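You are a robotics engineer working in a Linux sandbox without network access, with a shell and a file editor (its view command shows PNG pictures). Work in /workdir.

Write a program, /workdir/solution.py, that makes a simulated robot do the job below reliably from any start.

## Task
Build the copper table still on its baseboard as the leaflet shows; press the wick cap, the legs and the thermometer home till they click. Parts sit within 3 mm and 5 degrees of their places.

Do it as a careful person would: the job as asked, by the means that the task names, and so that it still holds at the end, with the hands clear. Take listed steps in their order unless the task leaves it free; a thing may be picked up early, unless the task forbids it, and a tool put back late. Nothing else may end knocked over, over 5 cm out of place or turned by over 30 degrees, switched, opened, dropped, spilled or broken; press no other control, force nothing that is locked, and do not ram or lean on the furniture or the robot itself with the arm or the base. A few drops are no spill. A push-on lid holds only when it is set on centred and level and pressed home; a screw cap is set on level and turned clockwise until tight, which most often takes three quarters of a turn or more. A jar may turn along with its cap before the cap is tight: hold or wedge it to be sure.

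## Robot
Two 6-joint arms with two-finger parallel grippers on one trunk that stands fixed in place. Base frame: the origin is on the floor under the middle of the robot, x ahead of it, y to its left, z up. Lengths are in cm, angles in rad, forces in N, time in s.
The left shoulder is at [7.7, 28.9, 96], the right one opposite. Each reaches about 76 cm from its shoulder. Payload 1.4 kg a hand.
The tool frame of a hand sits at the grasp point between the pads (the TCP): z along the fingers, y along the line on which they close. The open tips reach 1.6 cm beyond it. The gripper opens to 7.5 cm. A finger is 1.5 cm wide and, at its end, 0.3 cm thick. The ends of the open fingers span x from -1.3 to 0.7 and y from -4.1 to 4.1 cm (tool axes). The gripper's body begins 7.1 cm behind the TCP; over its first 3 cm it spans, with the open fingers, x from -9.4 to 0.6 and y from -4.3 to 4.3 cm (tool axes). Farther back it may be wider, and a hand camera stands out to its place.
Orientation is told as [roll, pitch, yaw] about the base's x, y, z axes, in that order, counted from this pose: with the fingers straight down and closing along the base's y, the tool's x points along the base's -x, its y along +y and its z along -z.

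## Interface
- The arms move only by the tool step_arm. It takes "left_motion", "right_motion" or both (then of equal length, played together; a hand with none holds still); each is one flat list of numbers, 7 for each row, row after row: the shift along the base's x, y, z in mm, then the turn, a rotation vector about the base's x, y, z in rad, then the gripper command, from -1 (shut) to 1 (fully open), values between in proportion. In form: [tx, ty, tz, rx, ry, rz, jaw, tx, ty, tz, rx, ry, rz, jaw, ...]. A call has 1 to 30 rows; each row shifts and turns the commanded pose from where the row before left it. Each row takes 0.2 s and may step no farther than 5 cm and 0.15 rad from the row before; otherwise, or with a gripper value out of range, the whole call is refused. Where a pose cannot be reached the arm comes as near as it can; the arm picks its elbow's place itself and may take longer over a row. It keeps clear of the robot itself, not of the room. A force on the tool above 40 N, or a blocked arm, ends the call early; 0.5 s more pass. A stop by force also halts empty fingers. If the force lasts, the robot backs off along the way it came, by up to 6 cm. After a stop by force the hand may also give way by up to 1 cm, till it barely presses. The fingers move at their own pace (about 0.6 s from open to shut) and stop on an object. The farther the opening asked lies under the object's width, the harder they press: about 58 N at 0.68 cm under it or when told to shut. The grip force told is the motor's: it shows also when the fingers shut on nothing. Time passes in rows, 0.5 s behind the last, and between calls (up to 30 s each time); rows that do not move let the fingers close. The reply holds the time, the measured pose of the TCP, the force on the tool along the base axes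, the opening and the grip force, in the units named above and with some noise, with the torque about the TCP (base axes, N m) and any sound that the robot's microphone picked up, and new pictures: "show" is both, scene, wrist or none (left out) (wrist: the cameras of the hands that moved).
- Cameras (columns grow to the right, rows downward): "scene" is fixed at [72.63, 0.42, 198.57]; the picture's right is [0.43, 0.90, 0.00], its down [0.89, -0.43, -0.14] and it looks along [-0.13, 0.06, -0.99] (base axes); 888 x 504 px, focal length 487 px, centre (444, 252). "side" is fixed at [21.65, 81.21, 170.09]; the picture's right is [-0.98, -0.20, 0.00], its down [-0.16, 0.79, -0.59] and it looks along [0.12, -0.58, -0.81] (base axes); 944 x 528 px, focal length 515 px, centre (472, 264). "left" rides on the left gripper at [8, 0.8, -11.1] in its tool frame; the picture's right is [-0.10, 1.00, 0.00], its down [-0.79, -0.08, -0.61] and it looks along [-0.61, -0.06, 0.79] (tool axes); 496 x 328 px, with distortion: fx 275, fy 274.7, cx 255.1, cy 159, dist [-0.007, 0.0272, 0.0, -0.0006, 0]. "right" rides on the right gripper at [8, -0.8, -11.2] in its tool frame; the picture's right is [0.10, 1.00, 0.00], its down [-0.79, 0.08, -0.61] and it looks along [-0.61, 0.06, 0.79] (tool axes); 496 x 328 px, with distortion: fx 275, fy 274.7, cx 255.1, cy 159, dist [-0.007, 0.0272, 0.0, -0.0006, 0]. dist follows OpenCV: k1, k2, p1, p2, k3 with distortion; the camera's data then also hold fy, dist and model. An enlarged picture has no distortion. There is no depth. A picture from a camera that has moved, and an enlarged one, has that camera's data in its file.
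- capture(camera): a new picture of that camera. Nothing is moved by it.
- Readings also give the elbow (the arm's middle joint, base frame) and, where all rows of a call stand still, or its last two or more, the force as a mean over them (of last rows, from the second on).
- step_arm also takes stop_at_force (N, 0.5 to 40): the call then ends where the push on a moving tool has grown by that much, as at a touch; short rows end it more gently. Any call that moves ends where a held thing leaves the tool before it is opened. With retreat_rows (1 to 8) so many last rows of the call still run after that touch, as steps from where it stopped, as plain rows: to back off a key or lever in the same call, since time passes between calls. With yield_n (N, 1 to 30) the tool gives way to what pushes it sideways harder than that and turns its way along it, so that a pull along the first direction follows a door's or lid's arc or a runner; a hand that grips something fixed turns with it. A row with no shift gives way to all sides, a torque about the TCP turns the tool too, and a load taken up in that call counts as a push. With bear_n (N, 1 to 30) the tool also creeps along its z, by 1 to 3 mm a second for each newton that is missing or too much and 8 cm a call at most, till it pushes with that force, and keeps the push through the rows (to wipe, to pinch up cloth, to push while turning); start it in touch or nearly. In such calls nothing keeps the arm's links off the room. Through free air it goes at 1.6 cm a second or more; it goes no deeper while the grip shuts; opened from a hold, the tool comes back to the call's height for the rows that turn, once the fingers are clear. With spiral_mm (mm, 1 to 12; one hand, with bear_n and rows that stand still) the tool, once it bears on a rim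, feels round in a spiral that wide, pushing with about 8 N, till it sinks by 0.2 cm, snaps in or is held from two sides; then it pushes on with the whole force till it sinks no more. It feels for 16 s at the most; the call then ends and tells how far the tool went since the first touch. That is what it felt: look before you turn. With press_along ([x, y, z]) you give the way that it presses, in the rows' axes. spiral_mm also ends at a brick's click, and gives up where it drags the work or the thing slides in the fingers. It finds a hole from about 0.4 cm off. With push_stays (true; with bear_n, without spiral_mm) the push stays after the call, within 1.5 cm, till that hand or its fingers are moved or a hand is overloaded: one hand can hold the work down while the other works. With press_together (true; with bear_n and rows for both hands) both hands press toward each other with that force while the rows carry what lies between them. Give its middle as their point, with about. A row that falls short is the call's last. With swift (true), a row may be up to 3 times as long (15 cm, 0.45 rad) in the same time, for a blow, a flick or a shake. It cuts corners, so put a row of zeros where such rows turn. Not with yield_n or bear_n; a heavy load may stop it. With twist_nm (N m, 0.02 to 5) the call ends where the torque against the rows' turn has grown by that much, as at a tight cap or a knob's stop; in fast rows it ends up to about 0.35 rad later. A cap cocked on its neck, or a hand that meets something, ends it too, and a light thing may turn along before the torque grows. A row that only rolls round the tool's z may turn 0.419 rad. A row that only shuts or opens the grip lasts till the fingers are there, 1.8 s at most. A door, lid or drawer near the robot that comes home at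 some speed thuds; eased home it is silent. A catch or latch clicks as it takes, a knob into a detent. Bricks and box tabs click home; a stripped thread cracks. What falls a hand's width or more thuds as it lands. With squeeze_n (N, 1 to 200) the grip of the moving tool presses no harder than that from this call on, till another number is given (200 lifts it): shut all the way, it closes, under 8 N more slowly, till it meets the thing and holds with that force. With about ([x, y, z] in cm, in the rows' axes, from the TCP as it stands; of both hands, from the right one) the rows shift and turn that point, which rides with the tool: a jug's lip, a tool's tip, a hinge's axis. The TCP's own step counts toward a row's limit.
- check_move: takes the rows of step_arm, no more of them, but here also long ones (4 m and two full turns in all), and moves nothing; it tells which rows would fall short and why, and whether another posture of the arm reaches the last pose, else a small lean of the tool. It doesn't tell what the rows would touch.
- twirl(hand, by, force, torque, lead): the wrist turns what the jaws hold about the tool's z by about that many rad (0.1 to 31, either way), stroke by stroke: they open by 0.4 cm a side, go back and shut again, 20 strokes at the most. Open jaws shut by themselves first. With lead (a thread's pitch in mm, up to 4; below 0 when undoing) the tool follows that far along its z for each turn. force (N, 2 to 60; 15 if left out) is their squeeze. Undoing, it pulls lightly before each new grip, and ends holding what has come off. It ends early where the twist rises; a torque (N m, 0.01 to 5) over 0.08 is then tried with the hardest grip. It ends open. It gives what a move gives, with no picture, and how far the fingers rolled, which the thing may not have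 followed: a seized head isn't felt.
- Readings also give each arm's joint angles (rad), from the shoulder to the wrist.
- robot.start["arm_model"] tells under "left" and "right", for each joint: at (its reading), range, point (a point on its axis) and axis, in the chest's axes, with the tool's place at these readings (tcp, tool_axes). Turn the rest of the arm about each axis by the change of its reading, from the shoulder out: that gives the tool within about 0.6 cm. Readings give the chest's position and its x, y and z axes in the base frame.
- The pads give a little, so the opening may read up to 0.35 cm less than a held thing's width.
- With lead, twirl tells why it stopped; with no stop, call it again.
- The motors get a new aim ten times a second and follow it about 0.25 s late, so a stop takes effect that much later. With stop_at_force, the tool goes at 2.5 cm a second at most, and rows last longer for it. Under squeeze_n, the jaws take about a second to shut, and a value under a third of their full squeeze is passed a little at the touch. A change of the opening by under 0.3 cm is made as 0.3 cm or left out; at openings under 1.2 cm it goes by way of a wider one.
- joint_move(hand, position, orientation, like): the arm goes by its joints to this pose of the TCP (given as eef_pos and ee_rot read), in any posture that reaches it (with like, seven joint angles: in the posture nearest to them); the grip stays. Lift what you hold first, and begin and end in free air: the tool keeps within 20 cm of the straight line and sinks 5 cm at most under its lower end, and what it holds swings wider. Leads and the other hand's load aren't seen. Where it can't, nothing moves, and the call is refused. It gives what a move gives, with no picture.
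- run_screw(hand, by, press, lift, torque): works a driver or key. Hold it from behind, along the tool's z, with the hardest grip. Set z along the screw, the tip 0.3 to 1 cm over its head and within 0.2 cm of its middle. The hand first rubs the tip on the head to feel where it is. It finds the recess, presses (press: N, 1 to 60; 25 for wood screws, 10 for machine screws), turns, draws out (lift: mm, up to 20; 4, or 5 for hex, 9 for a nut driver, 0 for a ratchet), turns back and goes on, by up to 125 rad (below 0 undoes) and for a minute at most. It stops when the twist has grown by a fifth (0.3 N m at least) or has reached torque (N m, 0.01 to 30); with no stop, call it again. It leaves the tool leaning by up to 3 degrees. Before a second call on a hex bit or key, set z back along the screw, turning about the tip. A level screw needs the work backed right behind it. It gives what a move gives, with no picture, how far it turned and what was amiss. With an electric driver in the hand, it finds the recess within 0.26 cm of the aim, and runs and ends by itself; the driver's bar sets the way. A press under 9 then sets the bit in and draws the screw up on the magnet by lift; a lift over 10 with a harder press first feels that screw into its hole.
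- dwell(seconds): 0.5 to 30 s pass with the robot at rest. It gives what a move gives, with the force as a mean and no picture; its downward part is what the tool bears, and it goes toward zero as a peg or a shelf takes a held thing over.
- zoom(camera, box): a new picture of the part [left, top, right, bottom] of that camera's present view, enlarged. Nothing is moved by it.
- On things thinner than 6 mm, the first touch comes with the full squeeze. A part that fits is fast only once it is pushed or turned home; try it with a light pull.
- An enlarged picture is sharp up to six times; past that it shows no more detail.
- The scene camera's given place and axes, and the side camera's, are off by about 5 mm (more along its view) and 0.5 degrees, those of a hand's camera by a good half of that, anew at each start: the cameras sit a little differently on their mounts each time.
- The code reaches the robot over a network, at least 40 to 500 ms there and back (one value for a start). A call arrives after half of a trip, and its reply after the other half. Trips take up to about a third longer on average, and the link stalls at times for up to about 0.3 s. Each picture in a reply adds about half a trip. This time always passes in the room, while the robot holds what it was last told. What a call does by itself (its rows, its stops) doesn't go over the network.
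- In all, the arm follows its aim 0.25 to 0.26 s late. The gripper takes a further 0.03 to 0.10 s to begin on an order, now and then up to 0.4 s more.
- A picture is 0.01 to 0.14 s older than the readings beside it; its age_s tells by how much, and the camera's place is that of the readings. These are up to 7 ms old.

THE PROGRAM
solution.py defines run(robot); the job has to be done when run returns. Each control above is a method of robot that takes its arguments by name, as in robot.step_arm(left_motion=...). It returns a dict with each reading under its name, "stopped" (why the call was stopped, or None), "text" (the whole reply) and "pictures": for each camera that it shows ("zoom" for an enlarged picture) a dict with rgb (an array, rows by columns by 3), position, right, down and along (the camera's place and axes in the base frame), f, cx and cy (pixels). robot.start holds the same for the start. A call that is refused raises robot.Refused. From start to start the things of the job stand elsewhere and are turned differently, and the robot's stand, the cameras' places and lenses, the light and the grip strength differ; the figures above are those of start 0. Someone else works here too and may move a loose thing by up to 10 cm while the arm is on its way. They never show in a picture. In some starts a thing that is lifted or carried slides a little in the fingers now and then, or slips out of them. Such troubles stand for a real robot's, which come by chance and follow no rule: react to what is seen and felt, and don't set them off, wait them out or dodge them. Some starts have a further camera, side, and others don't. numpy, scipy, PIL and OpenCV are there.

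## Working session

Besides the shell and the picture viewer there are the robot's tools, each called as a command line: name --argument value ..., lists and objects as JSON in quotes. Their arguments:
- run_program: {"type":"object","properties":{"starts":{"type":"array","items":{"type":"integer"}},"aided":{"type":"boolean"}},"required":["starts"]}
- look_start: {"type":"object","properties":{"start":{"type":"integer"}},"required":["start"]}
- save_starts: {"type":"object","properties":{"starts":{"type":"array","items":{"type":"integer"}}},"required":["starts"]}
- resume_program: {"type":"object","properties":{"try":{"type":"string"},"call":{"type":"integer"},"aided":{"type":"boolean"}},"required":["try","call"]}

Start 0 reads:
t: 0.0
left_eef_pos: [31.72, 10.34, 96.96]
left_ee_rot: [0.007, -0.002, -0.002]
left_contact_force: [0.4, 0.5, 0.3]
left_torque: [0.02, 0.02, 0.01]
left_grip_width: 7.49
left_finger_force: 0.0
left_joint angles: [0.581, 0.342, 0.0, 1.464, 1.339, 1.576, 0.579]
left_elbow: [15.11, 24.11, 120.9]
right_eef_pos: [25.94, -46.81, 96.77]
right_ee_rot: [-0.01, 0.0, -0.005]
right_contact_force: [0.4, -1.2, -0.4]
right_torque: [-0.03, -0.03, 0.0]
right_grip_width: 7.49
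right_finger_force: 0.1
right_joint angles: [-0.6, 0.086, 0.0, 1.785, 1.265, 1.58, -0.597]
right_elbow: [9.51, -32.39, 122.3]
chest position: [0.01, 0.0, 96.0]
chest axes: [[1.0, 0.0004, 0.0], [-0.0004, 1.0, 0.0], [0.0, 0.0, 1.0]]
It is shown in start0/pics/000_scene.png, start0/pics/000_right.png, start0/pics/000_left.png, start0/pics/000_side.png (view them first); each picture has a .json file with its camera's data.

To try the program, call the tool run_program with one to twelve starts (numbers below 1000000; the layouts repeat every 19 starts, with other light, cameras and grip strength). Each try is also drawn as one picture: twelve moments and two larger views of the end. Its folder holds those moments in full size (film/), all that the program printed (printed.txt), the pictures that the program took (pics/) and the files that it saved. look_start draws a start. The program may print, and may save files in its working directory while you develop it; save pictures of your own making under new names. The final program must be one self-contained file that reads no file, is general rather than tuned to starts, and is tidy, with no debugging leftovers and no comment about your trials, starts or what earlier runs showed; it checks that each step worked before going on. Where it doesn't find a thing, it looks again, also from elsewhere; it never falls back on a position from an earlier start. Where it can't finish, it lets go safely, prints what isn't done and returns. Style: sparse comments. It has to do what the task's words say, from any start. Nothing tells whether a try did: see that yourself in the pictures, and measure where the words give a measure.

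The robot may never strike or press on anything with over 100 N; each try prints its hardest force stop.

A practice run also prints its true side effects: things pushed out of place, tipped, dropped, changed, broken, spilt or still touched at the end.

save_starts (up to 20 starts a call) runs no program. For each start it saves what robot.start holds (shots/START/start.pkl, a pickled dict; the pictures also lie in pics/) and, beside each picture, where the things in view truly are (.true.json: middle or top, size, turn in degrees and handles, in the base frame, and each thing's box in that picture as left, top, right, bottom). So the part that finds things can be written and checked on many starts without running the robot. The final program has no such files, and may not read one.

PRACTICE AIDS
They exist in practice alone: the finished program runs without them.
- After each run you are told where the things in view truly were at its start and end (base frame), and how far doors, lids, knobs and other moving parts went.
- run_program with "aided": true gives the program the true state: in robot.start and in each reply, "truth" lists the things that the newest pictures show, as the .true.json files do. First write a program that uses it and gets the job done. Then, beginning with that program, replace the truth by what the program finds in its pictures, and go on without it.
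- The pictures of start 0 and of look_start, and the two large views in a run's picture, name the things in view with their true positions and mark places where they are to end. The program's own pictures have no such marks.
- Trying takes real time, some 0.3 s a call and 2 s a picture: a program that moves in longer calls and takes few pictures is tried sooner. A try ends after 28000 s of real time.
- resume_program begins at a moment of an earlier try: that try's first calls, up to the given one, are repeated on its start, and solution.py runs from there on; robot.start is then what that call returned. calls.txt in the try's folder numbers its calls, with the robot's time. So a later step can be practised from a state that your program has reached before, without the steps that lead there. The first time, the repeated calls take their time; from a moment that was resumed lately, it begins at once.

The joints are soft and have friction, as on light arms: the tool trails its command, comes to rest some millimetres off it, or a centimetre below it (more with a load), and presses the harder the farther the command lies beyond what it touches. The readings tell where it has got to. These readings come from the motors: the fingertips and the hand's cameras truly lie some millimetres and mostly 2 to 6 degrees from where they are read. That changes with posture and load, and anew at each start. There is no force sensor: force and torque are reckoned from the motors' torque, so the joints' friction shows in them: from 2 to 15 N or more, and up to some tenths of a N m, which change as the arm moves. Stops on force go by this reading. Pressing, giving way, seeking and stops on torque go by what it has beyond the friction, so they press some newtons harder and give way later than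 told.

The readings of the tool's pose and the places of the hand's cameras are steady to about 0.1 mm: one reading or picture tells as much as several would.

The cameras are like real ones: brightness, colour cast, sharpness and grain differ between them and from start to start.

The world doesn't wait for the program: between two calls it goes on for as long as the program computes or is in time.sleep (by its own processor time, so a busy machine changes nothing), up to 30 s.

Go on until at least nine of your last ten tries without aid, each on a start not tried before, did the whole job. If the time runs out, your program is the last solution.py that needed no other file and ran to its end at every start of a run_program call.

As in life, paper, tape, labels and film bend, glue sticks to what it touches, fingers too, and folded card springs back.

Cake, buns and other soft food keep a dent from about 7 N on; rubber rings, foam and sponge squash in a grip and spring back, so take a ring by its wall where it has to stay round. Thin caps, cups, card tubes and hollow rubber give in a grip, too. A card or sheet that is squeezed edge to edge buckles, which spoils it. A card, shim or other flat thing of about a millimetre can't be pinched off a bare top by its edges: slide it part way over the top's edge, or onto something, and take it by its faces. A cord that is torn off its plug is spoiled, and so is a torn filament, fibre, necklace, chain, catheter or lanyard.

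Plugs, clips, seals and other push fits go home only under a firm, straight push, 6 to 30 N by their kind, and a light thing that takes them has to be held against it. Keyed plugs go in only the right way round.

```bash
cd /workdir; ls -laR . | head -60; for f in start0/pics/*.json; do echo $f; cat $f; echo; done; nproc; free -g; python3 -V
```

```text
.:
total 16
drwxr-xr-x  4 agent agent 4096 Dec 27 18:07 .
drwxr-xr-x 22 root  root  4096 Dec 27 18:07 ..
drwxr-xr-x  2 agent agent 4096 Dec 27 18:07 pics
drwxr-xr-x  3 agent agent 4096 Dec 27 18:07 start0

./pics:
total 8
drwxr-xr-x 2 agent agent 4096 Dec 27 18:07 .
drwxr-xr-x 4 agent agent 4096 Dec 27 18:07 ..

./start0:
total 12
drwxr-xr-x 3 agent agent 4096 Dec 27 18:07 .
drwxr-xr-x 4 agent agent 4096 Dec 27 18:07 ..
drwxr-xr-x 2 agent agent 4096 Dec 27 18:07 pics

./start0/pics:
total 1736
drwxr-xr-x 2 agent agent   4096 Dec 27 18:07 .
drwxr-xr-x 3 agent agent   4096 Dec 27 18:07 ..
-rw-r--r-- 1 agent agent    266 Jan  1  1970 000_left.json
-rw-r--r-- 1 agent agent 216855 Jan  1  1970 000_left.png
-rw-r--r-- 1 agent agent    273 Jan  1  1970 000_right.json
-rw-r--r-- 1 agent agent 177291 Jan  1  1970 000_right.png
-rw-r--r-- 1 agent agent    194 Jan  1  1970 000_scene.json
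-rw-r--r-- 1 agent agent 637237 Jan  1  1970 000_scene.png
-rw-r--r-- 1 agent agent    194 Jan  1  1970 000_side.json
-rw-r--r-- 1 agent agent 715262 Jan  1  1970 000_side.png
start0/pics/000_left.json
{"position": [23.71, 11.1, 108.03], "right": [0.1, 0.995, 0.0061], "down": [0.786, -0.0828, 0.6127], "along": [0.6101, -0.0564, -0.7903], "f": 275.0, "cx": 255.1, "cy": 159.0, "fy": 274.7, "dist": [-0.007, 0.0272, 0.0, -0.0006, 0], "model": "radial", "age_s": 0.028}
start0/pics/000_right.json
{"position": [17.95, -47.48, 107.87], "right": [-0.0921, 0.9957, -0.0111], "down": [0.7871, 0.0796, 0.6116], "along": [0.6098, 0.0477, -0.7911], "f": 275.0, "cx": 255.1, "cy": 159.0, "fy": 274.7, "dist": [-0.007, 0.0272, 0.0, -0.0006, 0], "model": "radial", "age_s": 0.021}
start0/pics/000_scene.json
{"position": [72.63, 0.42, 198.57], "right": [0.4321, 0.9018, 0.0], "down": [0.8925, -0.4276, -0.1438], "along": [-0.1297, 0.0621, -0.9896], "f": 487.2, "cx": 444.0, "cy": 252.0, "age_s": 0.049}
start0/pics/000_side.json
{"position": [21.65, 81.21, 170.09], "right": [-0.9795, -0.2016, 0.0], "down": [-0.1626, 0.79, -0.5911], "along": [0.1191, -0.579, -0.8066], "f": 514.6, "cx": 472.0, "cy": 264.0, "age_s": 0.022}
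2
               total        used        free      shared  buff/cache   available
Mem:               3           0           3           0           0           3
Swap:              0           0           0
Python 3.13.15
```

View /workdir/start0/pics/000_scene.png

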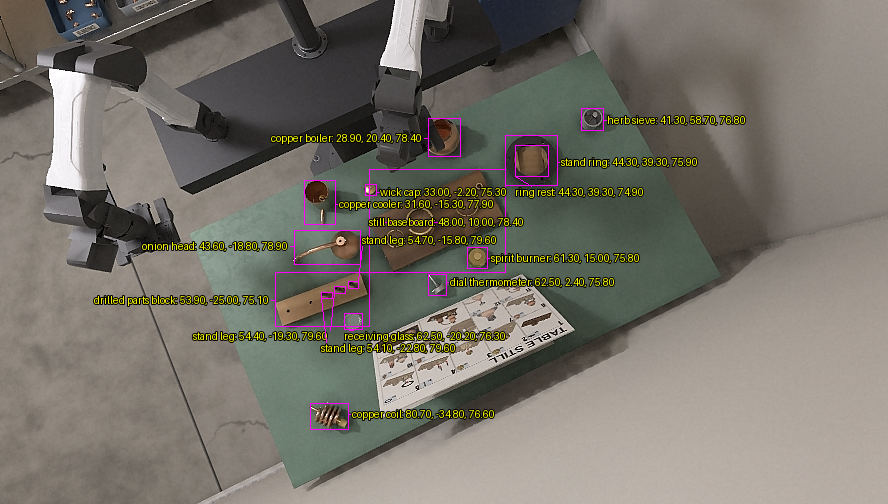

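View /workdir/start0/pics/000_side.png

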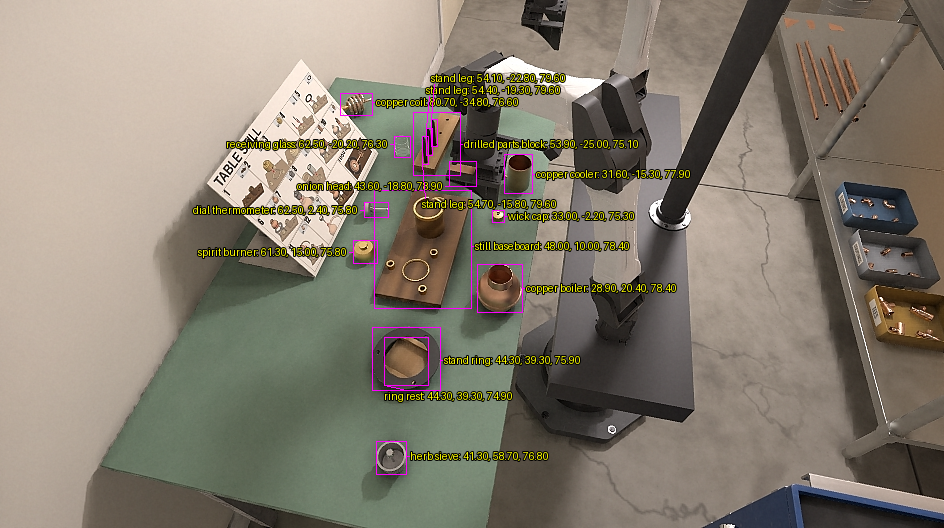

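View /workdir/start0/pics/000_left.png

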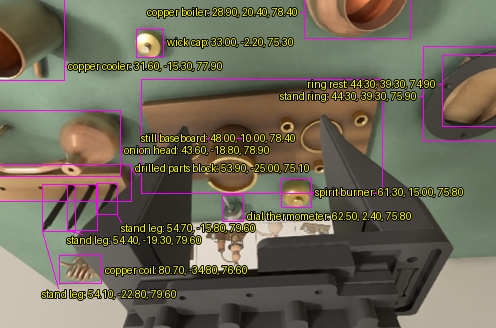

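View /workdir/start0/pics/000_right.png

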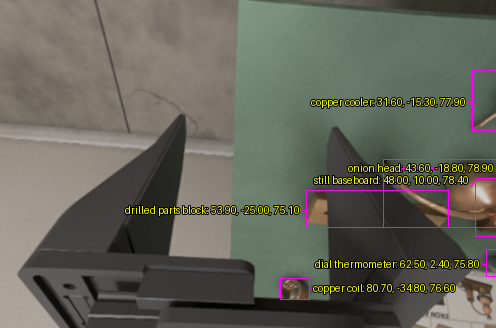

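save_starts --starts '[0,1,2,3,4,5,6,7,8,9,10,11,12,13,14,15,16,17,18]'

```text
shots/0: start.pkl, pics/000_scene.true.json, pics/000_right.true.json, pics/000_left.true.json, pics/000_side.true.json
shots/1: start.pkl, pics/000_scene.true.json, pics/000_right.true.json, pics/000_left.true.json, pics/000_side.true.json
shots/2: start.pkl, pics/000_scene.true.json, pics/000_right.true.json, pics/000_left.true.json, pics/000_side.true.json
shots/3: start.pkl, pics/000_scene.true.json, pics/000_right.true.json, pics/000_left.true.json, pics/000_side.true.json
shots/4: start.pkl, pics/000_scene.true.json, pics/000_right.true.json, pics/000_left.true.json, pics/000_side.true.json
shots/5: start.pkl, pics/000_scene.true.json, pics/000_right.true.json, pics/000_left.true.json, pics/000_side.true.json
shots/6: start.pkl, pics/000_scene.true.json, pics/000_right.true.json, pics/000_left.true.json, pics/000_side.true.json
shots/7: start.pkl, pics/000_scene.true.json, pics/000_right.true.json, pics/000_left.true.json, pics/000_side.true.json
shots/8: start.pkl, pics/000_scene.true.json, pics/000_right.true.json, pics/000_left.true.json, pics/000_side.true.json
shots/9: start.pkl, pics/000_scene.true.json, pics/000_right.true.json, pics/000_left.true.json, pics/000_side.true.json
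shots/10: start.pkl, pics/000_scene.true.json, pics/000_right.true.json, pics/000_left.true.json, pics/000_side.true.json
shots/11: start.pkl, pics/000_scene.true.json, pics/000_right.true.json, pics/000_left.true.json, pics/000_side.true.json
shots/12: start.pkl, pics/000_scene.true.json, pics/000_right.true.json, pics/000_left.true.json, pics/000_side.true.json
shots/13: start.pkl, pics/000_scene.true.json, pics/000_right.true.json, pics/000_left.true.json, pics/000_side.true.json
shots/14: start.pkl, pics/000_scene.true.json, pics/000_right.true.json, pics/000_left.true.json, pics/000_side.true.json
shots/15: start.pkl, pics/000_scene.true.json, pics/000_right.true.json, pics/000_left.true.json, pics/000_side.true.json
shots/16: start.pkl, pics/000_scene.true.json, pics/000_right.true.json, pics/000_left.true.json, pics/000_side.true.json
shots/17: start.pkl, pics/000_scene.true.json, pics/000_right.true.json, pics/000_left.true.json, pics/000_side.true.json
shots/18: start.pkl, pics/000_scene.true.json, pics/000_right.true.json, pics/000_left.true.json, pics/000_side.true.json
```

```bash
cd /workdir; cat > solution.py <<'EOF'
import numpy as np, pickle
from PIL import Image
def run(robot):
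    s = robot.start
    print({k:(v if k not in('pictures',) else list(v)) for k,v in s.items()})
    for i,b in enumerate([[370,270,580,420],[370,310,450,410],[430,290,510,390],[490,270,580,360]]):
        r = robot.zoom(camera='scene', box=b)
        print(r['text'])
    for i,b in enumerate([[200,50,400,280],[250,55,380,180],[205,150,340,280]]):
        r = robot.zoom(camera='side', box=b)
        print(r['text'])
EOF
```

```text
(no output)
```

run_program --starts '[0]' --aided true

```text
start 0: the program ran to its end; ended at 2 s after 7 calls; force stops 0; side effects: none; picture: runs/002_start0/film.png
truly, at the start (base frame, cm): still baseboard middle [48.0, 10.0, 78.4], turned -90.0 degrees; spirit burner middle [61.3, 15.0, 75.8], turned 80.0 degrees; stand ring middle [44.3, 39.3, 75.9], turned -88.0 degrees; copper boiler middle [28.9, 20.4, 78.4], turned -106.0 degrees; herb sieve middle [41.3, 58.7, 76.8], turned 163.0 degrees; onion head middle [43.6, -18.8, 78.9], turned -97.0 degrees; receiving glass middle [62.5, -20.2, 76.3], turned 81.0 degrees; copper cooler middle [31.6, -15.3, 77.9], turned -27.0 degrees; copper coil middle [80.7, -34.8, 76.6], turned 130.0 degrees; wick cap middle [33.0, -2.2, 75.3], turned -42.0 degrees; stand leg middle [54.7, -15.8, 79.6], turned -95.0 degrees; stand leg middle [54.4, -19.3, 79.6], turned -95.0 degrees; stand leg middle [54.1, -22.8, 79.6], turned -95.0 degrees; dial thermometer middle [62.5, 2.4, 75.8], turned -168.0 degrees; ring rest middle [44.3, 39.3, 74.9], turned -108.0 degrees; drilled parts block middle [53.9, -25.0, 75.1], turned -95.0 degrees
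truly, at the end (base frame, cm): still baseboard middle [48.0, 10.0, 78.4], turned -90.0 degrees; spirit burner middle [61.3, 15.0, 75.8], turned 80.0 degrees; stand ring middle [44.3, 39.3, 75.9], turned -88.0 degrees; copper boiler middle [28.9, 20.4, 78.4], turned -106.0 degrees; herb sieve middle [41.3, 58.7, 76.8], turned 163.0 degrees; onion head middle [43.6, -18.8, 78.9], turned -97.0 degrees; receiving glass middle [62.5, -20.2, 76.3], turned 81.0 degrees; copper cooler middle [31.6, -15.3, 77.9], turned -27.0 degrees; copper coil middle [80.7, -34.8, 76.6], turned 130.0 degrees; wick cap middle [33.0, -2.2, 75.3], turned -42.0 degrees; stand leg middle [54.7, -15.8, 79.6], turned -95.0 degrees; stand leg middle [54.4, -19.3, 79.6], turned -95.0 degrees; stand leg middle [54.1, -22.8, 79.6], turned -95.0 degrees; dial thermometer middle [62.5, 2.4, 75.8], turned -168.0 degrees; ring rest middle [44.3, 39.3, 74.9], turned -108.0 degrees; drilled parts block middle [53.9, -25.0, 75.1], turned -95.0 degrees
'centre': [54.4, -19.3, 79.6], 'size': [1.0, 1.0, 10.0], 'yaw': -95.0, 'tilt': 0, 'foot_top_z': [74.6, 84.6]}, {'name': 'stand leg', 'centre': [54.1, -22.8, 79.6], 'size': [1.0, 1.0, 10.0], 'yaw': -95.0, 'tilt': 0, 'foot_top_z': [74.6, 84.6]}, {'name': 'dial thermometer', 'centre': [62.5, 2.4, 75.8], 'size': [3.6, 3.6, 5.5], 'yaw': -168.0, 'tilt': 90, 'foot_top_z': [74.0, 77.6]}, {'name': 'ring rest', 'centre': [44.3, 39.3, 74.9], 'size': [8.6, 8.6, 1.8], 'yaw': -108.0, 'tilt': 0, 'foot_top_z': [74.0, 75.8]}, {'name': 'drilled parts block', 'centre': [53.9, -25.0, 75.1], 'size': [22.5, 6.0, 2.2], 'yaw': -95.0, 'tilt': 0, 'foot_top_z': [74.0, 76.2]}], 'pictures': ['scene', 'right', 'left', 'side'], 'arm_model': {'left': {'at': [0.58119, 0.34156, 0.0, 1.46468,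 1.33814, 1.5769, 0.57945], 'range': [[-2.58309, 3.01942], [-1.53589, 2.05949], [0.0, 0.0], [0.03491, 3.05433], [-1.53589, 1.53589], [0.03491, 3.10669], [-2.05949, 2.05949]], 'point': [[6.0, 30.0, -4.09], [7.67, 28.9, 0.0], [7.67, 28.9, 0.0], [15.06, 24.05, 24.87], [36.15, 10.2, 24.99], [39.43, 8.04, 17.58], [36.13, 10.23, 14.06]], 'axis': [[0.0, 0.0, -1.0], [0.549, 0.8358, 0.0], [0.0, 0.0, 0.0], [0.549, 0.8358, 0.0], [0.549, 0.8358, 0.0], [0.8358, -0.549, -0.0028], [-0.001, -0.0066, 1.0]], 'slides': [False, False, False, False, False, False, False], 'tcp': [31.75, 10.33, 0.96], 'tool_axes': [[-1.0, 0.0017, -0.001], [0.0017, 1.0, 0.0066], [0.001, 0.0066, -1.0]]}, 'right': {'at': [-0.60074, 0.0857, 0.0, 1.78547, 1.26449, 1.57935, -0.59603], 'range': [[-2.58309, 3.01942], [-1.53589, 2.05949], [0.0, 0.0], [0.03491, 3.05433], [-1.53589, 1.53589], [0.03491, 3.10669], [-2.05949, 2.05949]], 'point': [[6.0, -30.0, -4.09], [7.65, -31.13, 0.0], [7.65, -31.13, 0.0], [9.51, -32.41, 26.3], [30.28, -46.64, 24.79], [33.58, -48.9, 17.41], [30.32, -46.7, 13.86]], 'axis': [[0.0, 0.0, 1.0], [0.5653, 0.8249, 0.0], [0.0, 0.0, 0.0], [0.5653, 0.8249, 0.0], [0.5653, 0.8249, 0.0], [-0.8249, 0.5653, -0.0059], [0.0, -0.0104, -0.9999]], 'slides': [False, False, False, False, False, False, False], 'tcp': [25.92, -46.82, 0.76], 'tool_axes': [[-1.0, 0.0048, 0.0], [0.0048, 0.9999, -0.0104], [0.0, -0.0104, -0.9999]]}}}
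3.36 times; it has an f, cx and cy of its own
5.04 times; it has an f, cx and cy of its own
5.04 times; it has an f, cx and cy of its own
5.60 times; it has an f, cx and cy of its own
2.30 times; it has an f, cx and cy of its own
4.22 times; it has an f, cx and cy of its own
4.06 times; it has an f, cx and cy of its own
```

```bash
cd /workdir; ls -R runs | head -50; cat runs/002_start0/printed.txt | head -c 6000; echo; cat runs/002_start0/calls.txt; ls shots/0/pics; cat shots/0/pics/000_scene.true.json
```

```text
runs:
002_start0

runs/002_start0:
calls.txt
film
film.png
pics
printed.txt
solution.py

runs/002_start0/film:
00_0s.png
01_0s.png
02_0s.png
03_0s.png
04_0s.png
05_0s.png
06_2s.png
07_2s.png
08_2s.png
09_2s.png
10_2s.png
11_2s.png

runs/002_start0/pics:
000_left.json
000_left.png
000_right.json
000_right.png
000_scene.json
000_scene.png
000_side.json
000_side.png
001_zoom.json
001_zoom.png
002_zoom.json
002_zoom.png
003_zoom.json
003_zoom.png
004_zoom.json
004_zoom.png
005_zoom.json
005_zoom.png
006_zoom.json
006_zoom.png
007_zoom.json
007_zoom.png
{'stopped': None, 'text': 't: 0.0\nleft_eef_pos: [31.72, 10.34, 96.96]\nleft_ee_rot: [0.007, -0.002, -0.002]\nleft_contact_force: [0.4, 0.5, 0.3]\nleft_torque: [0.02, 0.02, 0.01]\nleft_grip_width: 7.49\nleft_finger_force: 0.0\nleft_joint angles: [0.581, 0.342, 0.0, 1.464, 1.339, 1.576, 0.579]\nleft_elbow: [15.11, 24.11, 120.9]\nright_eef_pos: [25.94, -46.81, 96.77]\nright_ee_rot: [-0.01, 0.0, -0.005]\nright_contact_force: [0.4, -1.2, -0.4]\nright_torque: [-0.03, -0.03, 0.0]\nright_grip_width: 7.49\nright_finger_force: 0.1\nright_joint angles: [-0.6, 0.086, 0.0, 1.785, 1.265, 1.58, -0.597]\nright_elbow: [9.51, -32.39, 122.3]\nchest position: [0.01, 0.0, 96.0]\nchest axes: [[1.0, 0.0004, 0.0], [-0.0004, 1.0, 0.0], [0.0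, 0.0, 1.0]]', 't': 0.0, 'left_eef_pos': [31.72, 10.34, 96.96], 'left_ee_rot': [0.007, -0.002, -0.002], 'left_contact_force': [0.4, 0.5, 0.3], 'left_torque': [0.02, 0.02, 0.01], 'left_grip_width': 7.49, 'left_finger_force': 0.0, 'left_joint angles': [0.581, 0.342, 0.0, 1.464, 1.339, 1.576, 0.579], 'left_elbow': [15.11, 24.11, 120.9], 'right_eef_pos': [25.94, -46.81, 96.77], 'right_ee_rot': [-0.01, 0.0, -0.005], 'right_contact_force': [0.4, -1.2, -0.4], 'right_torque': [-0.03, -0.03, 0.0], 'right_grip_width': 7.49, 'right_finger_force': 0.1, 'right_joint angles': [-0.6, 0.086, 0.0, 1.785, 1.265, 1.58, -0.597], 'right_elbow': [9.51, -32.39, 122.3], 'chest position': [0.01, 0.0, 96.0], 'chest axes': [[1.0, 0.0004, 0.0], [-0.0004, 1.0, 0.0], [0.0, 0.0, 1.0]], 'truth': [{'name': 'still baseboard', 'centre': [48.0, 10.0, 78.4], 'size': [32.0, 15.0, 8.9], 'yaw': -90.0, 'tilt': 0, 'foot_top_z': [74.0, 82.9]}, {'name': 'spirit burner', 'centre': [61.3, 15.0, 75.8], 'size': [5.2, 5.2, 3.6], 'yaw': 80.0, 'tilt': 0, 'foot_top_z': [74.0, 77.6]}, {'name': 'stand ring', 'centre': [44.3, 39.3, 75.9], 'size': [13.6, 13.6, 0.3], 'yaw': -88.0, 'tilt': 0, 'foot_top_z': [75.8, 76.1]}, {'name': 'copper boiler', 'centre': [28.9, 20.4, 78.4], 'size': [9.5, 9.5, 8.8], 'yaw': -106.0, 'tilt': 0, 'foot_top_z': [74.0, 82.8]}, {'name': 'herb sieve', 'centre': [41.3, 58.7, 76.8], 'size': [5.1, 5.1, 5.6], 'yaw': 163.0, 'tilt': 0, 'foot_top_z': [74.0, 79.6]}, {'name': 'onion head', 'centre': [43.6, -18.8, 78.9], 'size': [17.1, 7.4, 9.7], 'yaw': -97.0, 'tilt': 0, 'foot_top_z': [74.0, 83.7]}, {'name': 'receiving glass', 'centre': [62.5, -20.2, 76.3], 'size': [3.8, 3.8, 4.6], 'yaw': 81.0, 'tilt': 0, 'foot_top_z': [74.0, 78.6]}, {'name': 'copper cooler', 'centre': [31.6, -15.3, 77.9], 'size': [9.6, 5.8, 7.8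], 'yaw': -27.0, 'tilt': 0, 'foot_top_z': [74.0, 81.8]}, {'name': 'copper coil', 'centre': [80.7, -34.8, 76.6], 'size': [5.5, 5.5, 9.7], 'yaw': 130.0, 'tilt': 92, 'foot_top_z': [73.2, 80.1]}, {'name': 'wick cap', 'centre': [33.0, -2.2, 75.3], 'size': [2.7, 2.7, 2.6], 'yaw': -42.0, 'tilt': 0, 'foot_top_z': [74.0, 76.6]}, {'name': 'stand leg', 'centre': [54.7, -15.8, 79.6], 'size': [1.0, 1.0, 10.0], 'yaw': -95.0, 'tilt': 0, 'foot_top_z': [74.6, 84.6]}, {'name': 'stand leg', 'centre': [54.4, -19.3, 79.6], 'size': [1.0, 1.0, 10.0], 'yaw': -95.0, 'tilt': 0, 'foot_top_z': [74.6, 84.6]}, {'name': 'stand leg', 'centre': [54.1, -22.8, 79.6], 'size': [1.0, 1.0, 10.0], 'yaw': -95.0, 'tilt': 0, 'foot_top_z': [74.6, 84.6]}, {'name': 'dial thermometer', 'centre': [62.5, 2.4, 75.8], 'size': [3.6, 3.6, 5.5], 'yaw': -168.0, 'tilt': 90, 'foot_top_z': [74.0, 77.6]}, {'name': 'ring rest', 'centre': [44.3, 39.3, 74.9], 'size': [8.6, 8.6, 1.8], 'yaw': -108.0, 'tilt': 0, 'foot_top_z': [74.0, 75.8]}, {'name': 'drilled parts block', 'centre': [53.9, -25.0, 75.1], 'size': [22.5, 6.0, 2.2], 'yaw': -95.0, 'tilt': 0, 'foot_top_z': [74.0, 76.2]}], 'pictures': ['scene', 'right', 'left', 'side'], 'arm_model': {'left': {'at': [0.58119, 0.34156, 0.0, 1.46468, 1.33814, 1.5769, 0.57945], 'range': [[-2.58309, 3.01942], [-1.53589, 2.05949], [0.0, 0.0], [0.03491, 3.05433], [-1.53589, 1.53589], [0.03491, 3.10669], [-2.05949, 2.05949]], 'point': [[6.0, 30.0, -4.09], [7.67, 28.9, 0.0], [7.67, 28.9, 0.0], [15.06, 24.05, 24.87], [36.15, 10.2, 24.99], [39.43, 8.04, 17.58], [36.13, 10.23, 14.06]], 'axis': [[0.0, 0.0, -1.0], [0.549, 0.8358, 0.0], [0.0, 0.0, 0.0], [0.549, 0.8358, 0.0], [0.549, 0.8358, 0.0], [0.8358, -0.549, -0.0028], [-0.001, -0.0066, 1.0]], 'slides': [False, False, False, False, False, False, False],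 'tcp': [31.75, 10.33, 0.96], 'tool_axes': [[-1.0, 0.0017, -0.001], [0.0017, 1.0, 0.0066], [0.001, 0.0066, -1.0]]}, 'right': {'at': [-0.60074, 0.0857, 0.0, 1.78547, 1.26449, 1.57935, -0.59603], 'range': [[-2.58309, 3.01942], [-1.53589, 2.05949], [0.0, 0.0], [0.03491, 3.05433], [-1.53589, 1.53589], [0.03491, 3.10669], [-2.05949, 2.05949]], 'point': [[6.0, -30.0, -4.09], [7.65, -31.13, 0.0], [7.65, -31.13, 0.0], [9.51, -32.41, 26.3], [30.28, -46.64, 24.79], [33.58, -48.9, 17.41], [30.32, -46.7, 13.86]], 'axis': [[0.0, 0.0, 1.0], [0.5653, 0.8249, 0.0], [0.0, 0.0, 0.0], [0.5653, 0.8249, 0.0], [0.5653, 0.8249, 0.0], [-0.8249, 0.5653, -0.0059], [0.0, -0.0104, -0.9999]], 'slides': [False, False, False, False, False, False, False], 'tcp': [25.92, -46.82, 0.76], 'tool_axes': [[-1.0, 0.0048, 0.0], [0.0048, 0.9999, -0.0104], [0.0, -0.0104, -0.9999]]}}}
3.36 times; it has an f, cx and cy of its own
5.04 times; it has an f, cx and cy of its own
5.04 times; it has an f, cx and cy of its own
5.60 times; it has an f, cx and cy of its own
2.30 times; it has an f, cx and cy of its own
4.22 times; it has an f, cx and cy of its own
4.06 times; it has an f, cx and cy of its own

1 0.2 s zoom
2 0.5 s zoom
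3 0.8 s zoom
4 1.1 s zoom
5 1.5 s zoom
6 1.8 s zoom
7 2.1 s zoom
000_left.json
000_left.png
000_left.true.json
000_right.json
000_right.png
000_right.true.json
000_scene.json
000_scene.png
000_scene.true.json
000_side.json
000_side.png
000_side.true.json
{"time_s": 0.0, "things": [{"name": "still baseboard", "centre": [48.0, 10.0, 78.4], "size": [32.0, 15.0, 8.9], "yaw": -90.0, "tilt": 0, "foot_top_z": [74.0, 82.9], "box": [369, 169, 505, 272]}, {"name": "spirit burner", "centre": [61.3, 15.0, 75.8], "size": [5.2, 5.2, 3.6], "yaw": 80.0, "tilt": 0, "foot_top_z": [74.0, 77.6], "box": [467, 247, 487, 268]}, {"name": "stand ring", "centre": [44.3, 39.3, 75.9], "size": [13.6, 13.6, 0.3], "yaw": -88.0, "tilt": 0, "foot_top_z": [75.8, 76.1], "box": [505, 135, 557, 185]}, {"name": "copper boiler", "centre": [28.9, 20.4, 78.4], "size": [9.5, 9.5, 8.8], "yaw": -106.0, "tilt": 0, "foot_top_z": [74.0, 82.8], "box": [428, 118, 460, 156]}, {"name": "herb sieve", "centre": [41.3, 58.7, 76.8], "size": [5.1, 5.1, 5.6], "yaw": 163.0, "tilt": 0, "foot_top_z": [74.0, 79.6], "box": [581, 108, 603, 130]}, {"name": "onion head", "centre": [43.6, -18.8, 78.9], "size": [17.1, 7.4, 9.7], "yaw": -97.0, "tilt": 0, "foot_top_z": [74.0, 83.7], "box": [294, 230, 360, 264]}, {"name": "receiving glass", "centre": [62.5, -20.2, 76.3], "size": [3.8, 3.8, 4.6], "yaw": 81.0, "tilt": 0, "foot_top_z": [74.0, 78.6], "box": [344, 313, 362, 329]}, {"name": "copper cooler", "centre": [31.6, -15.3, 77.9], "size": [9.6, 5.8, 7.8], "yaw": -27.0, "tilt": 0, "foot_top_z": [74.0, 81.8], "box": [304, 180, 335, 224]}, {"name": "copper coil", "centre": [80.7, -34.8, 76.6], "size": [5.5, 5.5, 9.7], "yaw": 130.0, "tilt": 92, "foot_top_z": [73.2, 80.1], "box": [310, 403, 348, 429]}, {"name": "wick cap", "centre": [33.0, -2.2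, 75.3], "size": [2.7, 2.7, 2.6], "yaw": -42.0, "tilt": 0, "foot_top_z": [74.0, 76.6], "box": [365, 184, 376, 195]}, {"name": "stand leg", "centre": [54.7, -15.8, 79.6], "size": [1.0, 1.0, 10.0], "yaw": -95.0, "tilt": 0, "foot_top_z": [74.6, 84.6], "box": [348, 281, 358, 288]}, {"name": "stand leg", "centre": [54.4, -19.3, 79.6], "size": [1.0, 1.0, 10.0], "yaw": -95.0, "tilt": 0, "foot_top_z": [74.6, 84.6], "box": [334, 286, 345, 293]}, {"name": "stand leg", "centre": [54.1, -22.8, 79.6], "size": [1.0, 1.0, 10.0], "yaw": -95.0, "tilt": 0, "foot_top_z": [74.6, 84.6], "box": [321, 292, 332, 298]}, {"name": "dial thermometer", "centre": [62.5, 2.4, 75.8], "size": [3.6, 3.6, 5.5], "yaw": -168.0, "tilt": 90, "foot_top_z": [74.0, 77.6], "box": [428, 274, 446, 295]}, {"name": "ring rest", "centre": [44.3, 39.3, 74.9], "size": [8.6, 8.6, 1.8], "yaw": -108.0, "tilt": 0, "foot_top_z": [74.0, 75.8], "box": [515, 145, 548, 176]}, {"name": "drilled parts block", "centre": [53.9, -25.0, 75.1], "size": [22.5, 6.0, 2.2], "yaw": -95.0, "tilt": 0, "foot_top_z": [74.0, 76.2], "box": [275, 272, 369, 326]}]}
```

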